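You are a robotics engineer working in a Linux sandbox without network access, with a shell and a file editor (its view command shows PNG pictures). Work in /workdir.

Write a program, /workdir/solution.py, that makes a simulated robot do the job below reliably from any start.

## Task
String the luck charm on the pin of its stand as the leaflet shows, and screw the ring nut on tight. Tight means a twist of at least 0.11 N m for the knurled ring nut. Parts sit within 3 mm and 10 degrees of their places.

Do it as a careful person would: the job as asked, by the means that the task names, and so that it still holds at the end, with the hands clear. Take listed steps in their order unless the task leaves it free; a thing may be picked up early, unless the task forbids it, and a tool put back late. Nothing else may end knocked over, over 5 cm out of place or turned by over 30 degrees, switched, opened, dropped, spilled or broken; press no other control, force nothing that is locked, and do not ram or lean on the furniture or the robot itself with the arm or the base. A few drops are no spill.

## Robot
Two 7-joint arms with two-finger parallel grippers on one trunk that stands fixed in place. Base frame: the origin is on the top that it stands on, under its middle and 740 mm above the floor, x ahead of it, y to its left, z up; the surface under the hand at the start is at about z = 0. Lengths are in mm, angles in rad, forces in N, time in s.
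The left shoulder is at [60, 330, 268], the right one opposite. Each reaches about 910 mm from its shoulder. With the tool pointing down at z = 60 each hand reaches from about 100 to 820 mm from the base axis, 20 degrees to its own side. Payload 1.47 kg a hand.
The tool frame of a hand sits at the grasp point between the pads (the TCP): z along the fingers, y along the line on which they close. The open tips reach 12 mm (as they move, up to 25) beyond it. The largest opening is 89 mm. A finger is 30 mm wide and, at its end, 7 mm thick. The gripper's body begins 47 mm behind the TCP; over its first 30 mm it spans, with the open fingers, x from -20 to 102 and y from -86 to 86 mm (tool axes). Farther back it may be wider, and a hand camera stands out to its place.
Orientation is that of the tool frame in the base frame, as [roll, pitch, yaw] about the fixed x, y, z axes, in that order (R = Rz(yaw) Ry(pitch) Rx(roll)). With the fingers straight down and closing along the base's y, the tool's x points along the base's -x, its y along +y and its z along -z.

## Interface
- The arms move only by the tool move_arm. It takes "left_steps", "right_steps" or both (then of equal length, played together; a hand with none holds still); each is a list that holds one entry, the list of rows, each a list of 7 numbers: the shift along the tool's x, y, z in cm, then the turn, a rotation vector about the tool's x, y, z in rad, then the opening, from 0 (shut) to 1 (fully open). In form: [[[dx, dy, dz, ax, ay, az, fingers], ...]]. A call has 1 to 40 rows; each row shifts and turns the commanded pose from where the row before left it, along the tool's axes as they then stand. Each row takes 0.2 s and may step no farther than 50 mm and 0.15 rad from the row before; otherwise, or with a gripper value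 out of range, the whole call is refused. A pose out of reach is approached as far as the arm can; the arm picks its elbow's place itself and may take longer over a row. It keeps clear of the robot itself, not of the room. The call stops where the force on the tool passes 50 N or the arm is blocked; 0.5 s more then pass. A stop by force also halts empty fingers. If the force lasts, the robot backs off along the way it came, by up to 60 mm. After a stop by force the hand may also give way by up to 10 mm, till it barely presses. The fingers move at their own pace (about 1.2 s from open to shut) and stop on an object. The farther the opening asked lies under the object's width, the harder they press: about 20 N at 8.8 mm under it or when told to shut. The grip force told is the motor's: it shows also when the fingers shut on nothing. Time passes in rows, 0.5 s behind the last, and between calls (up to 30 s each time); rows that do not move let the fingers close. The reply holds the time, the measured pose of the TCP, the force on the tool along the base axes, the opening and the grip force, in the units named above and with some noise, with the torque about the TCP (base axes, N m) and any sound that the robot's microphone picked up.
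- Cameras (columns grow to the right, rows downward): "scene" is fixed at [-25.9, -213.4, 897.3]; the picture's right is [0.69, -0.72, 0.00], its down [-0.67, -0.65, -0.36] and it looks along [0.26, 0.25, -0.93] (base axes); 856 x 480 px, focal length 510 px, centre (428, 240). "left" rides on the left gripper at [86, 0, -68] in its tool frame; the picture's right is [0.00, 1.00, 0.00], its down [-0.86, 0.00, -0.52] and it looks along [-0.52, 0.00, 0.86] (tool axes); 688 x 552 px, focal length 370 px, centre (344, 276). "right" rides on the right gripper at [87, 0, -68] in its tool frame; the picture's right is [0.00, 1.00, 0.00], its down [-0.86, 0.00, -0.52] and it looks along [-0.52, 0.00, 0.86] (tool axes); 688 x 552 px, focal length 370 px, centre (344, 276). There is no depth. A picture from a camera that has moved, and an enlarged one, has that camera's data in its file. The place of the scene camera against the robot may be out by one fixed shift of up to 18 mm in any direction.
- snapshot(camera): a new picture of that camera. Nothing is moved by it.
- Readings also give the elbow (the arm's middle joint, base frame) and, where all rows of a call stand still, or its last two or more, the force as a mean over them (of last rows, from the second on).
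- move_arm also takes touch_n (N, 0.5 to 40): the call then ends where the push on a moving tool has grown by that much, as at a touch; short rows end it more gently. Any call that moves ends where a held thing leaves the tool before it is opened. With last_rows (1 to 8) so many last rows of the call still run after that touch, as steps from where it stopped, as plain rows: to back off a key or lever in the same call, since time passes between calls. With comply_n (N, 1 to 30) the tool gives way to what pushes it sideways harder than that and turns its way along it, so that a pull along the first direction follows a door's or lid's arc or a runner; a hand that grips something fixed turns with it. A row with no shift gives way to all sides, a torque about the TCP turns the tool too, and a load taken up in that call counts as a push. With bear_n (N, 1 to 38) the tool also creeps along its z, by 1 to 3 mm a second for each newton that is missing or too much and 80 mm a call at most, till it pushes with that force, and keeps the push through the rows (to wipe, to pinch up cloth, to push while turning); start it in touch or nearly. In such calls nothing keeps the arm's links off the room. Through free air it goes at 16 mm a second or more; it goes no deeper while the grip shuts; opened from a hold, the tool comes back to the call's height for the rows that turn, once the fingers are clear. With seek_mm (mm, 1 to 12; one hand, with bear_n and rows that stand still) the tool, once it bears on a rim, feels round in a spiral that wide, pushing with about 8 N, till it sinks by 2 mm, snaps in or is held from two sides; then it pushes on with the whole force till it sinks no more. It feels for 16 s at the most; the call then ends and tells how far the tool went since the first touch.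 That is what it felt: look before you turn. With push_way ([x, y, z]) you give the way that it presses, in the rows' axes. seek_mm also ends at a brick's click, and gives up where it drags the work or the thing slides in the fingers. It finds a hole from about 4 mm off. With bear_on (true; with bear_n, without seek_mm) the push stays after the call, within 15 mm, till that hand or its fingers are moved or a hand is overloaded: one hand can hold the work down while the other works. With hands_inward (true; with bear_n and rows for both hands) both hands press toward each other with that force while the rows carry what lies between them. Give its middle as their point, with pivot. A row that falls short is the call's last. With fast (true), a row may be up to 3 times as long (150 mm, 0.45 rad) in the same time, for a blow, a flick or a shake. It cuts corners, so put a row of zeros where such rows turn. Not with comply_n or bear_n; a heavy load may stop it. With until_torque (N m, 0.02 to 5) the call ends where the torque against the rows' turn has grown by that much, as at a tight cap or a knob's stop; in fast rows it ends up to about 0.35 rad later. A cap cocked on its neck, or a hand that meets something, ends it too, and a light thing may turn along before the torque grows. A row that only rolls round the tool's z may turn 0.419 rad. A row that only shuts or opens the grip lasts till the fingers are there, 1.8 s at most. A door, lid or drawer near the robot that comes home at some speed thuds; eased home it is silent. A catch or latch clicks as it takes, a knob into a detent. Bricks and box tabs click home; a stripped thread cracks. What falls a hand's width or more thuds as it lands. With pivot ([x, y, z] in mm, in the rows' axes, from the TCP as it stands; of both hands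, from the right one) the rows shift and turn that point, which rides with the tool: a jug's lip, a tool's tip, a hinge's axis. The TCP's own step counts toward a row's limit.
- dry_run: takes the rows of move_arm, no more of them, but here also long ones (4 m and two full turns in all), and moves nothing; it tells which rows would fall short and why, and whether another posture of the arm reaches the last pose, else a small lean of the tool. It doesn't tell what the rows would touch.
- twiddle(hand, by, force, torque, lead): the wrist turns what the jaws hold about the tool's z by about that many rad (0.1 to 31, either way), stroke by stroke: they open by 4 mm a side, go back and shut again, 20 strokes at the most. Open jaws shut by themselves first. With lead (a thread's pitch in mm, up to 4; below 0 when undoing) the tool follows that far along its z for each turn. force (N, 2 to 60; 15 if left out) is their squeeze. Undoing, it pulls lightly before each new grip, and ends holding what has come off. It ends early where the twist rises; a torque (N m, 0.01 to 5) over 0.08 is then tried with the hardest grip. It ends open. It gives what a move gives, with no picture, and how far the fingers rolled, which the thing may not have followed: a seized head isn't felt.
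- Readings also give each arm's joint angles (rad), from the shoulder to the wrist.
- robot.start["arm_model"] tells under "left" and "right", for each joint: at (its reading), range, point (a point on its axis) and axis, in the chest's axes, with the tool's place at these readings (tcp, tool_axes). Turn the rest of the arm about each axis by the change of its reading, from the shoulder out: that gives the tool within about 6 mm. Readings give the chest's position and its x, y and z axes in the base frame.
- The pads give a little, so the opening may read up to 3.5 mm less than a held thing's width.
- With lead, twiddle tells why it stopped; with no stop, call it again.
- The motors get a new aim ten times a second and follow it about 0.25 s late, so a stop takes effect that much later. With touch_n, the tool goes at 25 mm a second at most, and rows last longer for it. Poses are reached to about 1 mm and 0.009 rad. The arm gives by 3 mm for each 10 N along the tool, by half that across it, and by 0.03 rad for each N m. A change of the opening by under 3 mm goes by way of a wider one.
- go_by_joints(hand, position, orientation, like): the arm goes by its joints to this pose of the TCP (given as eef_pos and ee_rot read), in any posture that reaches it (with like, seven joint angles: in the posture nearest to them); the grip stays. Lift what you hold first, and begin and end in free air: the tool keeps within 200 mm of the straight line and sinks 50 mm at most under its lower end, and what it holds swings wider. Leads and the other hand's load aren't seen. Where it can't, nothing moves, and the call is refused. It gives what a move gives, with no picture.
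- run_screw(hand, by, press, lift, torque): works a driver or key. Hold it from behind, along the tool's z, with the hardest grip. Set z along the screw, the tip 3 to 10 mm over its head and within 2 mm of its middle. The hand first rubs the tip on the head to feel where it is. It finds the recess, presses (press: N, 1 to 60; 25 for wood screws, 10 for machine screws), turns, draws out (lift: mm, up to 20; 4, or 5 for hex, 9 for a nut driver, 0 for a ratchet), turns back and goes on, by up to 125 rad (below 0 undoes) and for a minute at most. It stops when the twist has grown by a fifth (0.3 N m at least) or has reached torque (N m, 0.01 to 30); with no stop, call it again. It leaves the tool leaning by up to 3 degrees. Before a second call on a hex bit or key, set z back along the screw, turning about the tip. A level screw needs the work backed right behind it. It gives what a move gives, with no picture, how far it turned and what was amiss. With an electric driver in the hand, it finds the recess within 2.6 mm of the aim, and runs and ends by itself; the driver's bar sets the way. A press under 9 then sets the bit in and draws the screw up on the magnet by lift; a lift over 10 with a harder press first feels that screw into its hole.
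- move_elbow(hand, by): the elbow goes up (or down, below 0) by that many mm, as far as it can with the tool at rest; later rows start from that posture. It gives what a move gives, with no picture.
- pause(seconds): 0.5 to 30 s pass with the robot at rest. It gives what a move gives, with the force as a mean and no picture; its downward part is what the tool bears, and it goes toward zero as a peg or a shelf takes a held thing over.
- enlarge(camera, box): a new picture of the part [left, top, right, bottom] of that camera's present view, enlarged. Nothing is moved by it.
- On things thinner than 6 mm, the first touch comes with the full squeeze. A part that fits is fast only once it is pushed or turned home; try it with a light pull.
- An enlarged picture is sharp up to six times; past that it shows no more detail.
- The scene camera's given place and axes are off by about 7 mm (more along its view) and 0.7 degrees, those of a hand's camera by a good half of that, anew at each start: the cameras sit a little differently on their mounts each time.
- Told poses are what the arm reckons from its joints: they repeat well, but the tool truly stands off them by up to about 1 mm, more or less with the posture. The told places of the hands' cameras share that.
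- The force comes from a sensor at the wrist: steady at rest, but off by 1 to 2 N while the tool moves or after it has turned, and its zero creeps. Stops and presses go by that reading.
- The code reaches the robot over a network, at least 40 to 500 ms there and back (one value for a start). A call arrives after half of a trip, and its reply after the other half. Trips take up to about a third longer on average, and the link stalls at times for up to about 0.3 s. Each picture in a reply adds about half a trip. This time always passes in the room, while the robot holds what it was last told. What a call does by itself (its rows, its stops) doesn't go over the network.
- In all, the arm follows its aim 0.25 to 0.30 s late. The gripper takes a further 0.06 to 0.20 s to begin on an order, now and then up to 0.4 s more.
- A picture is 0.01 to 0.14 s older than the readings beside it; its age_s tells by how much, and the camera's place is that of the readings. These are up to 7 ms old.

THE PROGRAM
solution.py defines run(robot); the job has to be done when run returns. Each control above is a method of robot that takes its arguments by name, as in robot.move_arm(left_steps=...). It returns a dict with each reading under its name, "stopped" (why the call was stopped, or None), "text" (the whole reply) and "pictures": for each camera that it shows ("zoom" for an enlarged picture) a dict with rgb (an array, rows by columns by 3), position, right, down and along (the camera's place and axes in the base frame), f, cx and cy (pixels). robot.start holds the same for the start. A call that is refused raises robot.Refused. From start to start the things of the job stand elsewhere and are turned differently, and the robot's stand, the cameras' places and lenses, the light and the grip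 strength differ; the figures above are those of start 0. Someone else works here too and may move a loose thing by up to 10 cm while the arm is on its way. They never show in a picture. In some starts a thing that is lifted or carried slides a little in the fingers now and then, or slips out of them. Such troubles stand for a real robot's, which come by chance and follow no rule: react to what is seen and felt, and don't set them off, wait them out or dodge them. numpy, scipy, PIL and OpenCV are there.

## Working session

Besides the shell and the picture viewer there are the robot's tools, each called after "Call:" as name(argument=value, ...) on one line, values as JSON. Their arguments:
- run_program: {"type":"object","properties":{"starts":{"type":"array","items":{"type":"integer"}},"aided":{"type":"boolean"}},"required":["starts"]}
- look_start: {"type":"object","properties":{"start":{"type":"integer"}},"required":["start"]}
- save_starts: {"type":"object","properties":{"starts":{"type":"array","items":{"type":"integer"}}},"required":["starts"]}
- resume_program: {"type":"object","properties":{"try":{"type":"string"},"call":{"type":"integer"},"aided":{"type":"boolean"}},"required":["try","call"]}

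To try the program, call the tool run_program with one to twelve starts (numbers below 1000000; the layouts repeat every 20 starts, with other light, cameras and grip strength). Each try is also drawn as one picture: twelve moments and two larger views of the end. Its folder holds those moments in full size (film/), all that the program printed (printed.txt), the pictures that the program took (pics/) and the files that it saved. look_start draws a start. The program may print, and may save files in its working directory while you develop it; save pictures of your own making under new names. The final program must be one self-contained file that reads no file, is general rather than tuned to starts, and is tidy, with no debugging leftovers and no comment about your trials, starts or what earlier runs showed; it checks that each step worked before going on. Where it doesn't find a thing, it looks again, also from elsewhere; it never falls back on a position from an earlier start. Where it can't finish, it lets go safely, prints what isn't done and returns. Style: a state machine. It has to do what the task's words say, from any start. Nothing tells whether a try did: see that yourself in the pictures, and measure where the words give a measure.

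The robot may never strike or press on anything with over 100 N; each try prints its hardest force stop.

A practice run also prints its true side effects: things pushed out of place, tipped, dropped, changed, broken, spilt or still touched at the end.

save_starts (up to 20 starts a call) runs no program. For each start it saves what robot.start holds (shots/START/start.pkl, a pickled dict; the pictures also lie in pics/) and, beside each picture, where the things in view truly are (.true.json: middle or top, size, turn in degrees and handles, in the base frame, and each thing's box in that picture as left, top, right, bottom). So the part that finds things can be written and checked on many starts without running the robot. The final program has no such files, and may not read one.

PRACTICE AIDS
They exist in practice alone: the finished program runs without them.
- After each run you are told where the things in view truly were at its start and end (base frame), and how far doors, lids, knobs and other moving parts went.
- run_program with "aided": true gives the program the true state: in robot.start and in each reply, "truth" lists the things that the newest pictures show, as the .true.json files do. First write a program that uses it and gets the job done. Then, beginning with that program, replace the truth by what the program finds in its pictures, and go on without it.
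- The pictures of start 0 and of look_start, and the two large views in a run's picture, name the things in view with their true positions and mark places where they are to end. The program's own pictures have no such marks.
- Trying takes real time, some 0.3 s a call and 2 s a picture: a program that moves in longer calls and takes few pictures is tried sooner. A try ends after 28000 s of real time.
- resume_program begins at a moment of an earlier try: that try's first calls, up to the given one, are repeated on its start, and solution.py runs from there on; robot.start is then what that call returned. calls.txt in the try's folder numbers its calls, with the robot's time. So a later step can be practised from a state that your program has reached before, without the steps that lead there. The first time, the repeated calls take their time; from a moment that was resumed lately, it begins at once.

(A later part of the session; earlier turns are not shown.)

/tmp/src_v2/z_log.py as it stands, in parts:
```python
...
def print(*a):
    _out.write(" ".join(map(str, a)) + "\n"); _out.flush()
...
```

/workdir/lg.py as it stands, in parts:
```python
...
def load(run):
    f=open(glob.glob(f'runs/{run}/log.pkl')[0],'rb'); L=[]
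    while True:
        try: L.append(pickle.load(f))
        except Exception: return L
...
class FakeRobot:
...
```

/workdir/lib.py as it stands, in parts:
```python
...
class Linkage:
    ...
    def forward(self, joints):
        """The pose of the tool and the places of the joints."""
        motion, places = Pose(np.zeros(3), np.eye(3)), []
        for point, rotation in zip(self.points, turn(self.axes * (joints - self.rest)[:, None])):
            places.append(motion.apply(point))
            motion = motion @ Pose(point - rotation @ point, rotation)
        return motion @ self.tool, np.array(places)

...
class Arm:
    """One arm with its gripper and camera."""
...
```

```bash
cd /workdir && cat src/g_job.py
```

```text
# ---------------------------------------------------------------------------------------- the job

# Where a hand takes its survey pictures: x, y toward its own side, roll of the last joint, pitch.
SURVEY_STATIONS = ((300, 330, 0.7, 0.3), (300, 130, 0.7, 0.0), (280, 30, 1.0, 0.5),
                   (320, 120, 2.4, 0.5), (350, 230, 3.6, 0.4), (300, 330, 4.9, 0.5))
MORE_STATIONS = ((380, 330, 5.7, 0.1), (380, 330, 4.2, 0.2), (380, 300, 2.6, 0.3),
                 (380, 40, 2.6, 0.5), (200, 110, 2.8, 0.5), (190, 120, 1.0, 0.5))
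# Where the hole is tried, about the measured tip of the pin: along the tool's x and y.
PROBES = ((0, 0), (-0.9, 0), (0.9, 0), (0, 0.9), (0, -0.9), (-2.0, 0), (2.0, 0))
TILTS = [Pose(np.zeros(3), turn(0.14 * way)) for way in circle(1.0, count=4)]
SLIDES = [Pose(by * UP, np.eye(3)) for by in (-1.3, 1.3)]
NOTHING_HELD = Pose(50.0 * UP, FINGERS_DOWN)    # stands in for a part when the empty hand goes to the pin
THREAD_LENGTH = 10.0    # how far the nut goes down over the tip of the pin
THREAD_PITCH = 0.7
# The twist (N m) for each bout of turning: safely above the 0.11 asked for, and less where a weak grip slips.
TWISTS = (0.155, 0.155, 0.155, 0.14, 0.125)
PATIENCE = 12           # how many setbacks one part may meet with
MOST_LEAN = 0.62        # between a hole and the fingers, at the pin
PICTURE_FAULTS = (ValueError, IndexError, cv2.error)    # what a useless picture may raise in the fitting


class State(Enum):
    SURVEY = auto()
    APPROACH = auto()
    PICK = auto()
    DRAW_OUT = auto()
    FIND_PIN = auto()
    THREAD = auto()
    INSPECT = auto()
    TIGHTEN = auto()
    RECOVER = auto()
    PUT_DOWN = auto()
    GIVE_UP = auto()
    WITHDRAW = auto()
    DONE = auto()


class Job:
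    """The state machine: each state is a method that returns the next state or raises Trouble."""

    def __init__(self, robot):
        self.robot = robot
        self.arms = [Arm(robot, "right"), Arm(robot, "left")]
        self.arm = self.arms[0]     # the arm at work
        self.fetchers = self.arms   # the arms that can take a part to the pin
        self.scene = None
        self.bare_pegs = []
        self.finished = 0           # how many parts are known to be in their places
        self.setbacks = 0           # of the present part
        self.grasp = None
        self.failed_grasps = []
        self.held = NOTHING_HELD    # the pose of the part in the tool frame
        self.offered = False        # whether the part has been over the pin, and so may be on it
        self.pin = None             # the tip of the pin, as the arm at work has measured it
        self.yaw = 0.0              # of the hand at the pin
        self.bouts = 0              # of turning, since the nut was put on

    def run(self):
        state = State.SURVEY
        while state is not State.DONE:
            DEBUG("STATE", state.name, self.shape.name)
            self.robot.tag = state.name + " " + self.shape.name
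            try:
                state = getattr(self, state.name.lower())()
            except (Trouble, self.robot.Refused, *PICTURE_FAULTS) as trouble:
                print(f"Setback with the {self.shape.name} in {state.name}: {trouble}")
                state = {State.GIVE_UP: State.WITHDRAW, State.WITHDRAW: State.DONE}.get(state, State.RECOVER)
            if state in (State.RECOVER, State.PUT_DOWN):
                self.setbacks += 1
                state = state if self.setbacks <= PATIENCE else State.GIVE_UP
        if self.wanted:
            print("Not done: " + ", ".join(shape.name for shape in self.wanted) + ". The ring nut is not tight.")
        else:
            print("The luck charm is strung, and the ring nut is tight.")

    @property
    def wanted(self):
        return LEAFLET_ORDER[self.finished:]

    @property
    def shape(self):
        """The kind of part whose turn it is."""
        return self.wanted[0] if self.wanted else NUT

    @property
    def seat(self):
        """How far under the tip of the pin the foot of that part belongs."""
        if self.shape is NUT:
            return THREAD_LENGTH
        return PIN_Z - COLLAR_Z - sum(shape.foot + shape.top for shape in LEAFLET_ORDER[:self.finished])

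    @property
    def holding(self):
        return self.held is not NOTHING_HELD and -6.5 < self.arm.width - self.grasp.span < 4.0

    @property
    def held_poorly(self):
        """Whether the part slants too much for the pin, or the pads have it only by their very ends."""
        return self.holding and (angle_between(self.held.axis, -UP) > MOST_LEAN or self.grasp.depth < 1.0)

    # States

    def survey(self):
        """Both hands look over the table, and from more places if a part is missing or hard to get."""
        views = []
        for stations in (SURVEY_STATIONS, MORE_STATIONS):
            for arm in self.arms:
                views += self.look_around(arm, stations)
            try:
                for arm in self.arms:
                    arm.camera.calibrate([view for view in views if view.camera is arm.camera])
                self.scene = Scene(views, self.wanted + (AMBER, ONYX), self.bare_pegs)
            except Trouble:
                if stations is MORE_STATIONS:
                    raise
                continue
            for arm in self.arms:
                arm.linkage.scene = self.scene
            if self.holding:
                return State.FIND_PIN
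            if len(self.scene.parts_of(self.shape)) == self.wanted.count(self.shape):
                self.offered = False
                if self.setbacks < 3:
                    break
        return State.FIND_PIN if self.offered else State.APPROACH

    def approach(self):
        """The open hand goes to just above the next part and measures it, until its grasp suits what it sees."""
        parts = self.scene.parts_of(self.shape)
        if not parts:
            raise Trouble("it is nowhere to be seen")
        part = min(parts, key=lambda part: self.scene.stand.gap(part.pose.place))
        around = surroundings(part, self.scene, self.arms)
        for tolerance in (0.3, 0.6, 1.2):
            self.grasp = grasp = self.go_over(part)
            expected = grasp.awkwardness() + grasp.crowding(around)
            DEBUG("grasp", type(grasp).__name__[0] + grasp.arm.name, part.pose.place, yaw_of(grasp.axes), np.arcsin(grasp.axes[2, 0]), grasp.offset, grasp.floor, grasp.depth, expected)
            self.arm.move(grasp.over(PIN_Z + 35.0 - grasp.tool.place[2]))
            for height in (160.0, 50.0):
                self.arm.creep(grasp.over(height))
                self.measure_loose(part)
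            suits = grasp.awkwardness() + grasp.crowding(around) < expected + tolerance
            if suits and not isinstance(grasp, Glance) and self.arm.can_go(grasp.over(44.0), grasp.tool):
                return State.DRAW_OUT if isinstance(grasp, Touch) else State.PICK
        raise Trouble("no grasp suits it")

    def pick(self):
        """The fingers go down round the part, shut and lift it."""
        arm, part, tool = self.arm, self.grasp.part, self.grasp.tool
        arm.move(self.grasp.over(44.0))
        arm.creep(self.grasp.over(7.0))
        arm.feel(tool.shifted(-5.0 * UP) if self.grasp.depth < 3.0 else tool, 4.0, 1.2)
        if self.grasp.depth < 1.0 and part.shape is COIN:
            arm.play(arm.still() * 8, bear_n=12.0)      # else the pads hardly reach down to its rim
        arm.look_closely(part.pose.place, part.shape.width / 2 + 14.0)  # DEBUG
        arm.grip(self.grasp.span - SQUEEZE)
        if not -4.5 < arm.width - self.grasp.span < 1.8 + 7.0 * min(self.grasp.askew, 0.3):
            raise Trouble(f"the fingers have shut to {arm.width:.0f} mm")
        self.held = arm.tool.inverse() @ part.pose
        if self.held.axis[2] > 0.0 and part.shape is not NUT:
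            self.held = self.held @ Pose(np.zeros(3), FINGERS_DOWN)
        DEBUG("expected", self.held.place, self.held.axis)
        self.scene.parts.remove(part)
        if abs(part.pose.place[2] - part.shape.foot - PEG_Z) < 0.5:
            self.bare_pegs.append(Column(at_height(part.pose.place, PEG_Z + 4.0), 7.0))
        arm.move(arm.linkage.lifted(arm.tool, 25.0), step=4.0)
        if not self.grasp.by_ends:
            self.measure_held()
        return State.FIND_PIN

    def draw_out(self):
        """The shut fingertips press on a part that lies too tightly to be taken, and draw it into the open."""
        arm, part, tool = self.arm, self.grasp.part, self.grasp.tool
        way = plan_haul(self.grasp, self.scene, self.fetchers)
        DEBUG("HAUL", part.pose.place, way)
        arm.creep(self.grasp.over(10.0))
        arm.feel(tool.shifted(-8.0 * UP), 4.0, 1.2)
        arm.move(arm.tool.shifted(-3.0 * UP), step=1.0)
        arm.play(arm.rows(arm.tool.shifted(way), 4.0), touch_n=15.0)
        arm.move(arm.tool.shifted(20.0 * UP), step=5.0)
        raise Trouble("it had to be drawn into the open first")

    def find_pin(self):
        """The hand goes to the stand and takes pictures of the pin, until two from different sides agree."""
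        if self.held_poorly:
            return State.PUT_DOWN
        arm = self.work_with(self.arm)
        self.pin = at_height(self.scene.stand.pose.place, PIN_Z if self.pin is None else self.pin[2])
        stations = next((stations for stations in self.plan_pin_stations() if arm.get_over(*stations[:2])), None)
        if stations is None:
            self.fetchers = [other for other in self.arms if other is not arm]
            raise Trouble(f"the {arm.name} hand has no room at the pin")
        self.fetchers = self.fetchers if arm in self.fetchers else self.arms
        capped = self.shape is NUT and not self.holding
        self.offered = True
        sightings = []
        for station in stations:
            arm.move(station)
            view, target = self.sight_part_on_pin() if capped else self.sight_tip()
            if target is None:
                continue
            for origin, other in sightings:
                if np.linalg.norm(origin - view.pose.place) > 50.0:
                    point, miss = meeting_point([origin, view.pose.place], [other, target])
                    DEBUG("PIN", point, miss)
                    if miss < 1.0 and abs(point[2] - PIN_Z) < 8.0:
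                        self.pin = at_height(point, self.pin[2]) if capped else point
                        return State.THREAD if self.holding else State.INSPECT
            sightings.append((view.pose.place, target))
        raise Trouble("the pin is not where it was")

    def thread(self):
        """The hole feels for the pin; then the part goes down it and is let go."""
        arm, shape = self.arm, self.shape
        self.bouts = 0
        arm.move(self.over_pin(22.0))
        for probe in PROBES:
            self.measure_held()
            aside = tool_axes(self.yaw) @ [*probe, 0.0]
            for height in (10.0, 3.0):
                arm.move(self.over_pin(height).shifted(aside), step=4.0)
            arm.feel(self.over_pin(-7.0).shifted(aside), 4.5, 0.6)
            depth = self.over_pin(0.0).place[2] - arm.tool.place[2]
            DEBUG("depth", depth)
            if depth > 4.5:
                break
            arm.move(arm.tool.shifted(14.0 * UP), step=5.0)
        else:
            raise Trouble("it does not go on the pin")
        tips = arm.tool.apply([[side, 0.0, FINGER_END] for side in (-15.0, 15.0)])[:, 2].min() - self.pin[2]
        palm = (arm.tool.inverse().apply(self.pin)[2] + 42.0) / -arm.tool.axes[2, 2]
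        way = min(self.seat - depth, self.seat + tips - 2.0, palm)
        if way > 1.0 and shape is not NUT:
            arm.feel(arm.tool.shifted(-way * UP), 5.0, 2.5)
        self.let_go()
        return State.INSPECT

    def inspect(self):
        """A look at whether the part is on the pin and down in its place; if it hangs, it is pressed down."""
        arm = self.arm
        for _ in range(3):
            height = self.height_over_seat()
            if self.shape is NUT:
                return State.TIGHTEN
            if height < 4.5:
                self.finish_part()
                return State.APPROACH
            arm.opening = 11.0
            arm.move(self.upright_at_pin(40.0))
            arm.feel(self.upright_at_pin(max(-40.0, FINGER_END + 2 * self.shape.foot - self.seat)), 4.0, 2.5)
            arm.move(self.upright_at_pin(40.0))
            self.let_go()
        raise Trouble("it hangs on the pin above its place")

    def tighten(self):
        """The fingers turn the nut down its thread until the twist is high enough."""
        arm = self.arm
        arm.move(self.upright_at_pin(60.0))
        for twist in TWISTS[self.bouts:] or TWISTS[-1:]:
            self.bouts += 1
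            arm.creep(self.upright_at_pin(18.0))
            stopped = arm.read(self.robot.twiddle(hand=arm.name, by=14.0, torque=twist, lead=THREAD_PITCH))
            if stopped:
                break
        if "rose to the torque" not in (stopped or ""):
            raise Trouble(f"it has not come tight ({stopped or 'it turns freely'})")
        if self.height_over_seat() > 2.0:
            arm.creep(self.upright_at_pin(18.0))
            arm.read(self.robot.twiddle(hand=arm.name, by=-3.0, torque=2 * TWISTS[0]))
            raise Trouble("it has jammed above its seat")
        self.finish_part()
        return State.WITHDRAW

    def recover(self):
        """Things come to rest, and the hand backs away for a fresh look."""
        self.arm.read(self.robot.pause(seconds=2.0))
        again = self.grasp in self.failed_grasps
        if self.grasp is not None and not again:
            self.failed_grasps.append(self.grasp)
        if not self.holding:
            self.let_go()
        elif not (self.offered or again):
            return State.PUT_DOWN
        self.arm.rise()
        return State.PUT_DOWN if self.holding and again else State.SURVEY

    def put_down(self):
        """The part goes to a clear spot of the table, where it can be taken anew."""
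        arm = self.work_with(self.arm)
        tool = next((tool for tool in self.plan_rests() if self.skim_to(tool) or arm.get_over(tool)), None)
        if tool is None:
            raise Trouble("there is no place to put it down")
        arm.creep(tool.shifted(25.0 * UP))
        arm.feel(tool.shifted(-15.0 * UP), 4.0, 1.5)
        self.scene.parts.append(self.scene.resting(self.shape, arm.tool @ self.held))
        self.let_go()
        self.offered = False
        return State.APPROACH

    def give_up(self):
        if self.holding:
            self.put_down()
        self.let_go()
        return State.WITHDRAW

    def withdraw(self):
        self.park(self.work_with(self.arm))
        return State.DONE

    # Small steps

    def let_go(self):
        self.arm.grip(self.shape.width + SLACK)
        self.held = NOTHING_HELD

    def finish_part(self):
        self.finished += 1
        self.setbacks, self.grasp, self.failed_grasps, self.offered = 0, None, [], False

    def park(self, arm):
        y = max(arm.side * 540.0, self.scene.side_wall + 175.0) if self.scene else arm.linkage.shoulder[1]
        spot = arm.pose_at([300.0, y, TRAVEL_Z], 0.7)
        if np.linalg.norm(arm.tool.place - spot.place) > 10.0:
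            arm.travel(spot)

    def work_with(self, arm):
        """Gets the other arm out of the way."""
        self.park(next(other for other in self.arms if other is not arm))
        return arm

    def go_over(self, part):
        """A hand goes to above the best grasp that the robot's own body leaves free; returns that grasp."""
        self.arm.rise()
        for grasp in plan_grasps(part, self.scene, self.fetchers, self.failed_grasps):
            self.arm = arm = self.work_with(grasp.arm)
            if arm.opening != grasp.opening:
                arm.grip(grasp.opening)
            if arm.get_over(grasp.tool):
                return grasp
        self.setbacks += 3      # the same search seldom ends otherwise
        raise Trouble("no hand can get at it")

    def skim_to(self, goal):
        """The hand goes low over the table to above the goal, if that way is free; tells whether it is there."""
        arm, hand, obstacles = self.arm, hand_points(self.shape.width + SLACK), self.scene.obstacles()
        for lift in (0.0, 35.0, 70.0):
            first, last = arm.tool.shifted(lift * UP), goal.shifted((25.0 + lift) * UP)
            if all(roominess(first.toward(last, share), hand, obstacles) > 0.7 for share in np.linspace(0.0, 1.0, 30)):
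                arm.move(first, step=8.0)
                if arm.can_go(last, goal, arm.linkage.above(goal)):
                    arm.move(last, step=8.0, touch_n=7.0)
                    return True
                break
        return False

    # Planning

    def over_pin(self, height):
        """The pose of the tool at which the held part stands upright, so high over the tip of the pin."""
        axes = tool_axes(self.yaw) @ swing(self.held.axis, -UP)
        return Pose(self.pin + (height + self.shape.foot) * UP - axes @ self.held.place, axes)

    def upright_at_pin(self, height):
        return Pose(self.pin + height * UP, tool_axes(yaw_of(self.arm.tool.axes)))

    def plan_pin_stations(self):
        """Tries yaws at which the hand has room at the pin, in a new order after a setback.  Yields for each the
        poses beside the pin from which the camera sees its tip clear of what is strung."""
        arm, hand = self.arm, hand_points(50.0)
        liked = (np.clip(np.pi + arm.joints[6], 1.2, 5.1) + 1.7 * self.setbacks) % (2 * np.pi)
        rolls = sorted(np.arange(0.55, 5.8, 0.4), key=lambda roll: abs(roll - liked))
        for (first, last), roll in product(((1.0, -1.0), (1.6, 0.0), (-1.6, 0.0)), rolls):
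            self.yaw = arm.linkage.bearing(self.pin) + arm.side * roll
            over = self.over_pin(22.0)
            across = (50.0 + 60.0 * max(0.0, over.axes[2, 0])) * over.axes[:, 1]
            stations = [over.shifted(at_height((first + share * (last - first)) * across, lift))
                        for share, lift in ((0.0, 0.0), (1.0, 0.0), (0.85, 8.0), (0.15, 8.0))]
            if all(roominess(tool, hand, self.scene.barriers()) >= 1.0 and arm.can_reach(tool)
                   for tool in (self.over_pin(-min(70.0, self.seat)), *stations[:2])):
                yield stations

    def plan_rests(self):
        """Yields poses of the tool that stand the held part up where a good grasp awaits it, the nearest first."""
        arm, shape, hand = self.arm, self.shape, hand_points(self.shape.width + SLACK)
        pitch = righting_pitch(self.held.axis)
        z = -(np.concatenate([hand[0], self.held.apply(shape.solids[0])]) @ tool_axes(0.0, pitch)[2]).min()
        spots = sorted(self.scene.ledges() if shape is COIN else self.scene.clearings,
                       key=lambda spot: level_distance(spot, arm.tool.place))
        for spot, swivel in product(spots[:90:2], (0.0, 0.8, -0.8, 1.6, -1.6, 2.6, -2.6)):
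            axes = tool_axes(yaw_of(arm.tool.axes) + swivel, pitch)
            tool = Pose(at_height(spot - axes @ self.held.place, z + self.scene.floor(spot, 20.0)), axes)
            part = self.scene.resting(shape, tool @ self.held)
            dearest = 1.5 if part.pose.axis[2] > 0.5 else 3.2
            if (roominess(tool.shifted(5.0 * UP), hand, surroundings(part, self.scene, self.arms)) > 0.7
                    and arm.linkage.reaches(tool)
                    and any(plan_grasps(part, self.scene, self.fetchers, dearest=dearest, pitches=(-0.6, 0.0, 0.9)))):
                yield tool
        yield self.grasp.tool

    # Looking

    def look_around(self, arm, stations):
        views = []
        self.work_with(arm)
        for x, y, roll, pitch in stations:
            arm.travel(arm.pose_at([x, arm.side * y, TRAVEL_Z], roll, pitch))
            views.append(arm.look())
        return views

    def measure_loose(self, part):
        """Takes a close look at the part, and finds the pose that best suits this look and the last ones."""
        shape, poses = part.shape, []
        view = self.arm.look_closely(part.pose.place + 4.0 * UP, max(shape.width / 2, shape.top) + 24.0)
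        part.views = (*part.views[-2:], view)
        families = [[Pose(part.pose.place, axes) for axes in resting_attitudes(shape, tilt)] for tilt in shape.tilts]
        for guesses in [*families, [part.pose], [self.scene.resting(shape, part.pose).pose]]:
            give = 0.15 if guesses[0].axis[2] < 0.999 else 0.001
            match = best_fit(shape, guesses, view, 18.0, (3.0, 3.0, 3.0, give, give, 0.3))
            DEBUG("seen", match.pose.place, match.pose.axis, match.sure, match.weight())
            if match.sure > 0.25:
                poses.append(self.scene.settle(shape, match.pose, view))
        if not poses:
            raise Trouble("it is not where it was")
        part.pose = max(poses, key=lambda pose: self.scene.odds(part, pose) * sum(
            best_fit(shape, [pose], seen, 3.0, (2.0, 2.0, 2.0, 0.02, 0.02, 0.02)).weight() for seen in part.views))

    def measure_held(self):
        """Finds how the part sits in the fingers; where it has shifted much, by a wider search."""
        def merit(found):
            between_pads = abs(arm.tool.inverse().apply(found.pose.place)[1]) < 3.0
            return found.weight() if between_pads and found.sure > 0.28 else 0.0

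        arm, shape = self.arm, self.shape
        if not self.holding:
            raise Trouble("it has slipped out of the fingers")
        guess, leeway = arm.tool @ self.held, (3.0, 3.0, 3.0, 0.05, 0.1, 0.3)
        view = arm.look_closely(guess.apply([[0, 0, -shape.foot], [0, 0, shape.top]]), shape.width / 2 + 7.0)
        match = best_fit(shape, [guess], view, 7.0, leeway, arm.tool.axes, TILTS)
        if match.sure < (0.75 if shape in DISCS else 0.6):
            tilts = [turn(angle * arm.tool.axes[:, 1]) for angle in np.arange(-1.2, 1.3, 0.3)]
            depths = (0.0, -5.0, 5.0) if shape in DISCS else (0.0,)
            guesses = [Pose(guess.place + depth * view.pose.axis, tilt @ guess.axes @ spin)
                       for depth, tilt, spin in product(depths, tilts, resting_attitudes(shape, 0.0))]
            wider = best_fit(shape, guesses, view, 12.0, leeway, arm.tool.axes, TILTS)
            match = wider if merit(wider) > 1.1 * merit(match) else match
        DEBUG("held", (arm.tool.inverse() @ match.pose).place, (arm.tool.inverse() @ match.pose).axis, match.sure)
        if not merit(match):
            raise Trouble("it is not to be seen between the fingers")
        self.held = arm.tool.inverse() @ match.pose

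    def sight_tip(self):
        """A picture of the pin, and a point on the ray to its tip or None."""
        view = self.arm.look_closely(self.pin - 4.0 * UP, 16.0)
        match = best_fit(PIN_TIP, [Pose(self.pin, np.eye(3))], view, 9.0,
                         (2.0, 2.0, 0.1, 0.003, 0.003, 0.003), view.pose.axes, SLIDES)
        DEBUG("pin", match.pose.place, match.sure)
        return view, match.pose.place if match.sure > 0.6 else None

    def sight_part_on_pin(self):
        """A picture of the pin, and the place of the present part on it or None."""
        shape = self.shape
        places = [self.pin + (shape.foot - depth) * UP for depth in np.arange(self.seat, 0.0, -7.0)]
        view = self.arm.look_closely([places[0], self.pin + shape.top * UP], shape.width / 2 + 8.0)
        guesses = [Pose(place, axes) for place, axes in product(places, resting_attitudes(shape, 0.0))]
        match = best_fit(shape, guesses, view, 5.0, (2.0, 2.0, 3.0, 0.02, 0.02, 0.3))
        DEBUG("on pin", match.pose.place - places[0], match.pose.axis, match.sure)
        return view, match.pose.place if match.sure > (0.25 if shape.bore else 0.4) else None

    def height_over_seat(self):
        """The open hand rises and sees how far above its place on the pin the part is."""
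        self.arm.move(Pose(at_height(self.arm.tool.place, self.pin[2] + 60.0), self.arm.tool.axes))
        view, target = self.sight_part_on_pin()
        if target is not None:
            point, miss = meeting_point([view.pose.place, self.pin], [target, self.pin + UP])
            DEBUG("HEIGHT", min(point[2], target[2]) - self.shape.foot + self.seat - self.pin[2], miss)
            if miss < 1.5:
                return min(point[2], target[2]) - self.shape.foot + self.seat - self.pin[2]
        raise Trouble("it is not to be seen on the pin")


def run(robot):
    Job(robot).run()
```

```bash
cd /workdir && cat lg.py; ls runs/036_start230 runs/036_start230/pics | head -30; head -8 runs/036_start230/calls.txt | cut -c1-400; cat src/z_log.py
```

```text
import pickle,cv2,glob,numpy as np
np.set_printoptions(precision=2,suppress=True,linewidth=200)
def load(run):
    f=open(glob.glob(f'runs/{run}/log.pkl')[0],'rb'); L=[]
    while True:
        try: L.append(pickle.load(f))
        except Exception: return L
def pic(p): return dict(p,rgb=cv2.imdecode(p['rgb'],1))
class FakeRobot:
    def __init__(s,L): s.start=dict(L[0][2],pictures={k:pic(p) for k,p in L[0][2]['pictures'].items()})
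def views(run,lib,cal=True):
    L=load(run); rb=FakeRobot(L); A={h:lib.Arm(rb,h) for h in('left','right')}; V=[]
    for i,(n,k,r,t) in enumerate(L):
        if 'left_width' in r:
            for a in A.values(): a.read(r)
        if n in('snapshot','enlarge') and k['camera']!='scene':
            v=A[k['camera']]._view(pic(list(r['pictures'].values())[0])); v.tag=t; v.kind=n; v.hand=k['camera']; v.n=i; v.truth=r.get('truth'); V.append(v)
    if cal:
        for h,a in A.items():
            S=[v for v in V if v.hand==h and v.kind=='snapshot'][:6]
            if len(S)>3: a.camera.learn_colours(S); a.camera.learn_mount(S)
    return L,A,V
def draw(v,shape,pose,crop=True):
    im=np.clip(v.rgb*v.camera.balance,0,255).astype(np.uint8)[...,::-1].copy()
    P=[shape.outline(pose,v,0.6)[0]]; b=shape.bore_rim(pose,v)
    if b: P.append(b[0])
    q=v.project(np.concatenate(P))
    k=1
    if crop:
        c=(q.min(0)+q.max(0))/2; h=max(np.ptp(q,axis=0))*0.62+4; k=276/h
        im=cv2.warpAffine(im,np.array([[k,0,344-k*c[0]],[0,k,276-k*c[1]]]),(688,552),flags=cv2.INTER_CUBIC); q=(q-c)*k+[344,276]
    for u in q: cv2.circle(im,tuple((u*16).round().astype(int).tolist()),28,(255,0,255),-1,cv2.LINE_AA,4)
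    return im
def episodes(V):
    """views grouped per fetched part"""
    E=[]; last=None
    for v in V:
        if v.tag.startswith('SURVEY'): continue
        st,n=v.tag.split(' ',1)
        if st=='APPROACH' and last!='APPROACH': E.append(dict(name=n))
        E[-1].setdefault(st,[]).append(v); last=st
    return E
def bgr(v,g=1): return np.clip(v.rgb*v.camera.balance*g,0,255).astype(np.uint8)[...,::-1].copy()
runs/036_start230:
calls.txt
film
film.png
log.pkl
out.txt
pics
printed.txt
solution.py

runs/036_start230/pics:
000_left.json
000_left.png
000_right.json
000_right.png
000_scene.json
000_scene.png
013_right.json
013_right.png
015_right.json
015_right.png
017_right.json
017_right.png
020_right.json
020_right.png
022_right.json
022_right.png
025_right.json
025_right.png
027_left.json
1 1.6 s move_arm
2 4.1 s go_by_joints
3 7.0 s pause
4 9.0 s move_arm
5 10.3 s move_arm
6 10.6 s dry_run
7 12.3 s move_arm
8 14.9 s go_by_joints


# ---- development logging (not part of the final program)
import pickle as _pk, time as _time, builtins as _bi
_out = open("out.txt", "w")
_T0 = _time.time()
def print(*a):
    _out.write(" ".join(map(str, a)) + "\n"); _out.flush()
np.set_printoptions(precision=2, suppress=True, linewidth=200)
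class _Proxy:
    def __init__(s, r):
        s._r = r; s.start = r.start; s.Refused = r.Refused; s.n = 0; s.T = {}; s._note(r.start); s.w = {'left': 88.7, 'right': 88.7}
        s.f = open('log.pkl', 'wb'); s.tag = ''
        _pk.dump(('start', {}, s._strip(r.start), ''), s.f)
    def _strip(s, r):
        r = dict(r); r['pictures'] = {k: dict(p, rgb=cv2.imencode('.png', p['rgb'], [cv2.IMWRITE_PNG_COMPRESSION, 1])[1]) for k, p in r.get('pictures', {}).items()}
        return r
    def _note(s, r):
        n = {}
        for t in r.get('truth') or []: n.setdefault(t['name'], []).append(t)
        s.T.update(n)
    def __getattr__(s, name):
        def call(**k):
            try: r = getattr(s._r, name)(**k)
            except Exception as e:
                print('   !', name, 'refused', e); raise
            s.n += 1; s._note(r)
            _pk.dump((name, k, s._strip(r), s.tag), s.f); s.f.flush()
            h = k.get('hand') or ('left' if 'left_steps' in k else 'right')
            o = {a: b for a, b in k.items() if 'steps' not in a and a not in ('hand','position','orientation','like','box')}
            if 'clock' in r and name not in ('snapshot', 'enlarge'):
                extra = [l for l in r['text'].split('\n') if not l.startswith(('left_', 'right_', 'clock', 'chest', 'head pan')) and 'joints allow' not in l and 'so far' not in l]
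                print('   #%d %.0fs' % (s.n, r['clock']), name, h[0], len(k.get(h + '_steps', [[]])[0]), o or '', r[h + '_eef_pos'], 'F', r[h + '_ft_force'], 'T', r[h + '_wrist_torque'][2], 'w', r[h + '_width'], r[h + '_grip_force'], np.round(r[h + '_joint angles'], 1), extra or '')
            else: print('   #%d' % s.n, name, o or '', r['text'] if name == 'dry_run' else '')
            return r
        return call
_run = run
def run(robot):
    try: _run(_Proxy(robot))
    except Exception:
        import traceback; print(traceback.format_exc()); raise
    print('real time', round(_time.time() - _T0), 'cpu', round(_time.process_time()))
```

```bash
cd /workdir && cat > t_230.py <<'E'
import lg, lib, numpy as np
L=lg.load('036_start230')
for n,k,r,t in L[:9]:
    print(n, {a:(np.round(b,2) if a!='hand' and 'steps' not in a else '') for a,b in k.items()})
    if 'left_eef_pos' in r:
        print('  ', r['left_eef_pos'], r['left_ee_rot'], r['left_joint angles'], r['left_elbow'], '|', r['right_eef_pos'], r['right_joint angles'])
    if r.get('stopped'): print(r['text'])
rb=lg.FakeRobot(L); a=lib.Arm(rb,'left')
j0=np.array(L[1][2]['left_joint angles']); j1=np.array(L[2][1]['like'])
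for s in np.linspace(0,1,9):
    t,p=a.linkage.forward(j0+s*(j1-j0)); print(s,t.place,t.axis,p[3],p[5])
j=np.array(L[2][2]['left_joint angles']); t,p=a.linkage.forward(j); print(t.place,t.axis,p)
E
python3 t_230.py
```

```text
start {}
   [449.7, 110.2, 362.0] [3.142, 0.0, -3.142] [2.271, -0.778, -1.162, 1.712, -0.714, 1.747, -2.047] [219.9, 445.0, 491.0] | [392.8, -245.5, 280.9] [1.299, -0.728, -0.794, 2.299, -0.501, 1.421, -2.41]
move_arm {'left_steps': ''}
   [449.3, 110.8, 304.8] [3.142, 0.0, -3.142] [2.222, -0.833, -1.203, 1.881, -0.763, 1.62, -2.014] [223.0, 462.9, 479.0] | [392.8, -245.5, 280.9] [1.299, -0.728, -0.794, 2.299, -0.501, 1.421, -2.412]
go_by_joints {'hand': '', 'position': array([300.  , 330.12, 305.  ]), 'like': array([ 0.  , -0.84,  0.  ,  2.49, -0.  ,  1.49, -2.44]), 'orientation': array([-3.14,  0.  , -2.44])}
   [386.9, 253.7, 366.3] [-3.005, 0.033, -2.904] [1.312, -0.857, -0.705, 2.143, -0.466, 1.569, -2.171] [43.3, 526.8, 489.9] | [392.9, -245.6, 280.8] [1.299, -0.728, -0.794, 2.299, -0.501, 1.421, -2.412]
clock: 4.1
left_eef_pos: [386.9, 253.7, 366.3]
left_ee_rot: [-3.005, 0.033, -2.904]
left_ft_force: [0.1, 0.2, -0.4]
left_wrist_torque: [-0.02, 0.03, 0.0]
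left_width: 88.9
left_grip_force: 0.1
left_joint angles: [1.312, -0.857, -0.705, 2.143, -0.466, 1.569, -2.171]
left_elbow: [43.3, 526.8, 489.9]
right_eef_pos: [392.9, -245.6, 280.8]
right_ee_rot: [3.14, 0.002, 3.141]
right_ft_force: [0.3, -0.1, -0.3]
right_wrist_torque: [0.02, 0.04, 0.0]
right_width: 88.9
right_grip_force: 0.1
right_joint angles: [1.299, -0.728, -0.794, 2.299, -0.501, 1.421, -2.412]
right_elbow: [51.0, -500.9, 510.8]
chest position: [-0.1, 0.1, 268.1]
chest axes: [[1.0, 0.0001, 0.0], [-0.0001, 1.0, 0.0], [0.0, 0.0, 1.0]]
stops so far: 1, the hardest at 50 N
stopped (left hand): the force on the tool passed its limit at 50 N (the readings are from after the stop); the commanded pose is now the measured one
pause {'seconds': np.float64(2.0)}
   [387.0, 253.6, 366.3] [-3.007, 0.031, -2.904] [1.314, -0.855, -0.707, 2.143, -0.468, 1.569, -2.171] [43.8, 527.1, 490.0] | [392.9, -245.7, 280.8] [1.299, -0.728, -0.794, 2.299, -0.501, 1.419, -2.412]
move_arm {'right_steps': ''}
   [387.0, 253.7, 366.3] [-3.007, 0.031, -2.904] [1.314, -0.855, -0.707, 2.143, -0.468, 1.569, -2.171] [43.8, 527.1, 490.0] | [392.9, -245.7, 280.7] [1.299, -0.728, -0.794, 2.299, -0.501, 1.419, -2.412]
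move_arm {'right_steps': ''}
   [387.0, 253.7, 366.3] [-3.007, 0.031, -2.904] [1.314, -0.855, -0.707, 2.143, -0.468, 1.569, -2.171] [43.8, 527.1, 490.0] | [392.3, -245.8, 304.6] [1.299, -0.723, -0.764, 2.238, -0.476, 1.482, -2.421]
dry_run {'left_steps': ''}
move_arm {'left_steps': ''}
   [386.5, 254.4, 304.4] [-3.007, 0.031, -2.904] [1.274, -0.899, -0.766, 2.328, -0.525, 1.424, -2.164] [34.9, 538.1, 479.9] | [392.3, -245.8, 304.4] [1.299, -0.723, -0.764, 2.238, -0.476, 1.482, -2.421]
go_by_joints {'hand': '', 'position': array([300.  , 330.12, 305.  ]), 'like': array([ 0.  , -0.84,  0.  ,  2.49, -0.  ,  1.49, -2.44]), 'orientation': array([-3.14,  0.  , -2.44])}
   [299.8, 330.1, 304.9] [3.14, 0.005, -2.44] [0.042, -0.846, -0.024, 2.496, -0.023, 1.489, -2.412] [-124.1, 338.9, 501.8] | [392.3, -245.9, 304.4] [1.299, -0.723, -0.764, 2.236, -0.476, 1.482, -2.421]
0.0 [449.64 111.34 304.74] [-0.  0. -1.] [222.39 462.8  479.2 ] [417.03 179.7  551.61]
0.125 [438.28 162.89 330.57] [-0.   -0.06 -1.  ] [174.98 499.27 484.27] [397.67 242.66 572.77]
0.25 [419.11 207.37 351.26] [ 0.02 -0.11 -0.99] [119.41 520.65 488.9 ] [366.33 292.16 589.39]
0.375 [395.06 243.09 364.89] [ 0.05 -0.13 -0.99] [ 60.31 525.14 493.01] [328.7  325.83 600.32]
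0.5 [369.67 269.81 370.15] [ 0.07 -0.12 -0.99] [  2.69 512.33 496.48] [290.97 343.66 604.73]
0.625 [346.19 288.93 366.43] [ 0.08 -0.1  -0.99] [-48.5  483.33 499.23] [258.75 348.08 602.08]
0.75 [326.77 303.19 353.8 ] [ 0.08 -0.06 -1.  ] [-88.78 440.66 501.19] [236.12 343.53 592.19]
0.875 [311.84 315.93 332.93] [ 0.05 -0.03 -1.  ] [-114.6   388.05  502.31] [224.82 335.65 575.25]
1.0 [300.   330.12 305.  ] [-0.  0. -1.] [-123.65  330.17  502.56] [223.99 330.13 551.78]
[386.65 254.4  367.03] [ 0.06 -0.13 -0.99] [[ 59.77 330.12 268.1 ]
 [ 59.77 330.12 268.1 ]
 [  3.02 544.18 460.02]
 [ 42.63 527.58 490.2 ]
 [314.71 335.52 601.38]
 [314.71 335.52 601.38]
 [377.05 273.18 515.33]]
```

View /workdir/runs/036_start230/film.png

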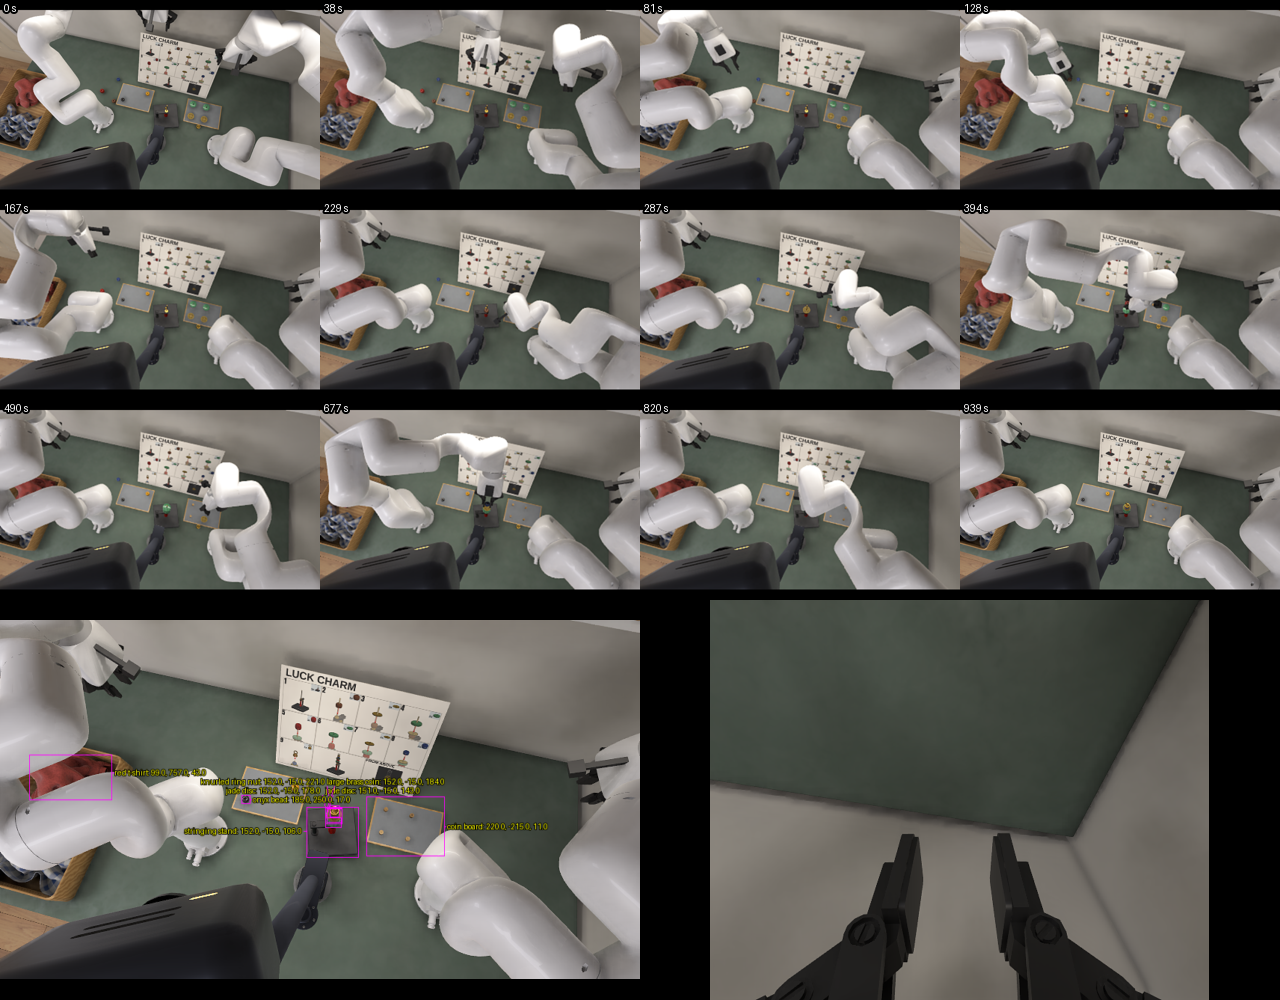

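```bash
cd /workdir && cat src/d_scene.py; ls shots | tr '\n' ' '
```

```text
# ------------------------------------------------------------------------------ the table in plan

CELL = 2.0
PLAN = np.stack(np.meshgrid(np.arange(-40.0, 760.0, CELL), np.arange(-680.0, 680.0, CELL), 0.0,
                            indexing="ij"), -1)[:, :, 0]
IN_REACH = (PLAN[..., 0] > 40.0) & (PLAN[..., 0] < 700.0) & (abs(PLAN[..., 1]) < 520.0)

BOARD_SIZE = (140.0, 200.0, 8.0)
STAND_SIZE = (132.0, 132.0, 20.0)
LEAFLET_SIZE = (193.0, 420.0, 265.0)
LEAFLET_FACE = np.array([-0.89, 0.0, 0.456])    # the normal of the page, which leans back
PEG_Z = 18.0                                    # where a disc lies on its peg
COLLAR_Z = 118.0                                # where the first part lies on the pin
PIN_Z = 212.0


@dataclass
class Block:
    """An upright box on the table, with its front cut to a slope if `face` is given."""
    pose: Pose
    size: tuple
    face: np.ndarray = None

    def level_gap(self, points):
        return (abs(self.pose.inverse().apply(points)[..., :2]) - np.divide(self.size[:2], 2)).max(-1)

    def gap(self, points):
        gap = np.maximum(self.level_gap(points), points[..., 2] - self.size[2])
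        if self.face is not None:
            gap = np.maximum(gap, (self.pose.inverse().apply(points) + [self.size[0] / 2, 0, 0]) @ self.face)
        return gap


@dataclass
class Column:
    """An upright cylinder on the table; `top` is the middle of its upper face."""
    top: np.ndarray
    radius: float

    def gap(self, points):
        x, y, z = np.moveaxis(points - self.top, -1, 0)
        return np.maximum(np.hypot(x, y) - self.radius, z)


@dataclass(eq=False)
class Part:
    """A loose thing on the table."""
    shape: Shape
    pose: Pose
    views: tuple = ()       # the last close looks at it

    @property
    def top(self):
        return self.pose.place + (self.shape.top if self.pose.axis[2] > 0.5 else self.shape.width / 2) * UP

    def gap(self, points):
        return Column(self.top, self.shape.width / 2).gap(points)


def at_rest(shape, pose, floor):
    """The part as it comes to rest on that floor, when it is let go in that pose."""
    if abs(pose.axis[2]) > 0.8 or shape in DISCS:
        return Part(shape, Pose(at_height(pose.place, floor + shape.foot), np.eye(3)))
    return Part(shape, Pose(at_height(pose.place, floor + shape.width / 2), swing(UP, at_height(pose.axis, 0.0))))


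def standing_over(floor, obstacles):
    return [obstacle for obstacle in obstacles if not (isinstance(obstacle, Block) and obstacle.size[2] <= floor)]


def ring_mean(plan, inner, outer):
    """For each cell, the mean of the plan between these distances from it."""
    along = np.arange(-np.ceil(outer / CELL), np.ceil(outer / CELL) + 1) * CELL
    distance = np.hypot(*np.meshgrid(along, along))
    ring = (inner <= distance) & (distance <= outer)
    return cv2.filter2D(plan, -1, ring / ring.sum())


def find_block(plan, size, degrees, what):
    """The pose of the rectangle of that size which stands out most in the plan, at one of these turns."""
    inner = np.round(np.array(size[1::-1]) / CELL / 2 - 0.5).astype(int) * 2 + 1
    outer = inner + 8
    side = max(plan.shape)
    layers = np.dstack([plan, IN_REACH.astype(np.float32)])
    best = (0.4, None)
    for degree in degrees:
        to_plan = cv2.getRotationMatrix2D((side / 2, side / 2), float(degree), 1.0)
        to_plan[:, 2] += (np.array(plan.shape[::-1]) - side) / 2
        turned, in_reach = cv2.split(cv2.warpAffine(layers, to_plan, (side, side), borderMode=cv2.BORDER_REPLICATE,
                                                    flags=cv2.INTER_LINEAR | cv2.WARP_INVERSE_MAP))
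        core, whole = (cv2.boxFilter(turned, -1, box.tolist(), normalize=False) for box in (inner, outer))
        contrast = core / inner.prod() - (whole - core) / (outer.prod() - inner.prod())
        _, score, _, spot = cv2.minMaxLoc(in_reach * contrast)
        if score > best[0]:
            column, row = to_plan @ [*spot, 1.0]
            best = (score, Pose(PLAN[0, 0] + CELL * np.array([row, column, 0.0]), turn(np.radians(degree) * UP)))
    if best[1] is None:
        raise Trouble(f"the {what} is not to be seen")
    DEBUG(what, best[0], best[1].place, np.degrees(turn_vector(best[1].axes)[2]))
    return best[1]


class Scene:
    """Where things stand on the table, as the survey pictures show it."""

    def __init__(self, views, shapes, bare_pegs):
        self.views = views
        self.bare_pegs = bare_pegs
        self.hidden = [view.fingers for view in views]
        ground = ramp(self.plan("mat", 0.0), 0.08, 0.2)
        covered = 1.0 - ground
        dark = covered * self.plan("slate", STAND_SIZE[2])
        self.stand = Block(self.turn_to_post(find_block(dark, STAND_SIZE, range(-45, 45, 2), "stand")), STAND_SIZE)
        covered[self.stand.level_gap(PLAN) < 2.0] = 0.0
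        self.charm = Column(self.stand.pose.apply(PIN_Z * UP), 20.0)
        self.platforms = [self.stand]
        for _ in range(2):
            board = Block(find_block(covered, BOARD_SIZE, np.arange(-90, 90, 1.5), "board"), BOARD_SIZE)
            covered[board.level_gap(PLAN) < 2.0] = 0.0
            self.platforms.append(board)
        self.leaflet = Block(find_block(covered, LEAFLET_SIZE, range(-30, 31), "leaflet"), LEAFLET_SIZE, LEAFLET_FACE)
        self.side_wall = PLAN[0, np.argmax(ground[110:220].mean(0) > 0.5), 1] - 15.0    # just right of the mat
        self.clearings = PLAN[::15, ::15][(IN_REACH & (ring_mean(ground, 0.0, 50.0) > 0.98))[::15, ::15]]
        relief = np.max([platform.size[2] * (platform.level_gap(PLAN) < 0.0) for platform in self.platforms], axis=0)
        strung = [lathe((11.0, 28.0), (11.0, COLLAR_Z)), lathe((26.0, 90.0), (22.0, PIN_Z + 30.0))]
        self.hidden = [view.fingers | view.cover(map(self.stand.pose.apply, strung)) for view in views]
        on_table = ring_mean(np.maximum(ground, relief > 0.0), 0.0, 30.0) > 0.35
        aside = abs(PLAN[..., 1]) > 470.0       # where other things of like colours may stand
        self.parts = self.find_parts(shapes, relief, on_table * np.where(aside, 0.72, 1.0))

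    def plan(self, paint, z):
        """For each cell at that height: how much it looks like the material, in the mean of the views."""
        total, count = np.zeros((2, *PLAN.shape[:2]), np.float32)
        for view, hidden in zip(self.views, self.hidden):
            like = view.sample(np.where(hidden, np.nan, view.likeness(paint)), PLAN + z * UP, np.nan)
            x, y, down = np.moveaxis(view.pose.place - PLAN, -1, 0)
            seen = np.isfinite(like) & (np.hypot(x, y) < 1.5 * down)
            total[seen] += like[seen]
            count += seen
        return total / np.maximum(count, 2.0)

    def turn_to_post(self, base):
        """The pose of the stand's square base, turned so that its y points to the dark post."""
        def darkness(pose):
            post = pose.apply([[0.0, 48.0, z] for z in range(25, 100, 5)])
            return np.nanmean([view.sample(np.where(view.fingers, np.nan, view.darkness), post, np.nan)
                               for view in self.views])

        return max((Pose(base.place, base.axes @ turn(i * np.pi / 2 * UP)) for i in range(4)), key=darkness)

    def find_parts(self, shapes, relief, trust):
        """The best round patch of colour for each of the shapes, the large ones first."""
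        plans, parts = {}, []
        for shape in sorted(shapes, key=lambda shape: -shape.width):
            if shape.paint not in plans:
                plans[shape.paint] = self.plan(shape.paint, relief[..., None] + 8.0)
            plan, radius = plans[shape.paint], shape.width / 2
            score = trust * (ring_mean(plan, 3.0, radius - 2.0) - ring_mean(plan, radius + 5.0, radius + 11.0))
            best = np.unravel_index(np.argmax(score), score.shape)
            DEBUG(shape.name, score[best], PLAN[best])
            if score[best] > (0.65 if shape is COIN else 0.5):
                parts.append(Part(shape, Pose(PLAN[best], np.eye(3))))
                plan[np.linalg.norm(PLAN - PLAN[best], axis=-1) < radius + 3.0] = 0.0
        alike = sorted((part for part in parts if part.shape in (NUT, AMBER)), key=self.brightness)
        with_nut = len(alike) == 2 or all(self.brightness(part) < 1.22 for part in alike)
        for part, shape in zip(alike, (NUT, AMBER) if with_nut else (AMBER,)):
            part.shape = shape
        return [self.resting(part.shape, part.pose) for part in parts]

    def resting(self, shape, pose):
        """The part as it is expected to rest under that pose: a disc on a board has a peg, one at its edge slants."""
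        floor = self.floor(pose.place)
        if shape in DISCS and floor == BOARD_SIZE[2]:
            floor = PEG_Z
        elif shape in DISCS:
            floor += 0.6 * (self.floor(pose.place, 14.0) - floor)
        return at_rest(shape, pose, floor)

    def brightness(self, part):
        """How light the darker spots of a yellow part are: amber glows, while brass mirrors the room."""
        z = self.floor(part.pose.place) + 9.0
        points = np.concatenate([circle(radius, z) for radius in (5.0, 7.0)]) + part.pose.place
        values = [view.sample(view.hsv, points)[view.sample(view.likeness("brass"), points) > 0.5, 2] / view.mat_value
                  for view in self.views]
        DEBUG("brightness", part.pose.place, np.percentile(np.concatenate(values), [10, 25, 50, 90]))
        return np.percentile(np.concatenate(values), 25)

    def parts_of(self, shape):
        return [part for part in self.parts if part.shape is shape]

    def floor(self, place, within=3.0):
        """The height of the highest surface so near that place."""
        return max([0.0] + [platform.size[2] for platform in self.platforms if platform.level_gap(place) < within])

    def settle(self, shape, pose, view):
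        """The pose, moved along the line of sight till the shape rests on a surface, if there is one near."""
        lowest = min(pose.apply(shape.solids[0])[:, 2].min(), pose.place[2] - shape.foot * abs(pose.axis[2]))
        floors = [self.floor(pose.place, within) for within in (-5.0, 5.0)]
        floor = min(floors + [PEG_Z] * (shape in DISCS), key=lambda floor: abs(floor - lowest))
        if (lowest - floor) / np.linalg.norm(pose.place - view.pose.place) > 0.03:
            return pose
        return Pose(view.on_plane(view.project(pose.place), (pose.place[2] - lowest + floor) * UP), pose.axes)

    def odds(self, part, pose):
        """How believable that pose of the part is: a slanting one needs something to lean on."""
        if not 0.4 < pose.axis[2] < 0.995:
            return 1.0 if pose.axis[2] > 0.4 else 0.95
        downhill = 0.4 * part.shape.width * unit(at_height(pose.axis, 0.0))
        floor = self.floor(pose.place + downhill, -3.0)
        props = standing_over(floor, self.obstacles(without=part))
        gap = min(prop.gap(at_height(pose.place - downhill, floor)) for prop in props)
        return 0.88 if gap < 0.3 * part.shape.width else 0.55

    def ledges(self):
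        """Places where a disc comes to lie aslant on the edge of a board."""
        x, y = np.divide(BOARD_SIZE[:2], 2) + 10.0
        rim = [*product((-x, x), range(-80, 81, 20), [0.0]), *product(range(-50, 51, 20), (-y, y), [0.0])]
        return np.concatenate([board.pose.apply(rim) for board in self.platforms if board is not self.stand])

    def barriers(self):
        """The tall things: the leaflet, the wall behind it, the wall at the side and the robot's camera mast."""
        behind = Pose(self.leaflet.pose.place + [310.0, 0.0, 0.0], np.eye(3))
        beside = Pose(np.array([0.0, self.side_wall - 200.0, 0.0]), np.eye(3))
        return [self.leaflet, Block(behind, (400, 3000, 1000)), Block(beside, (3000, 400, 1000)),
                Column(900.0 * UP, 25.0)]

    def obstacles(self, without=None):
        """Everything that a hand has to keep clear of, except the table and the arms."""
        stand = self.stand.pose
        return [*self.barriers(), *self.platforms, *self.bare_pegs, self.charm,
                *(part for part in self.parts if part is not without),
                Block(stand.shifted(23.0 * stand.axes[:, 1]), (22.0, 74.0, COLLAR_Z)),      # post and bracket
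                Column(stand.apply([19.0, 0.0, COLLAR_Z]), 9.0),                            # thumbscrew
                Column(85.0 * UP, 51.0),                                                    # foot of the mast
                Block(Pose(np.zeros(3), np.eye(3)), (142.0, 54.0, 105.0))]                  # the plate on it

0 1 10 11 12 13 14 15 16 17 18 19 2 3 4 5 6 7 8 9 
```

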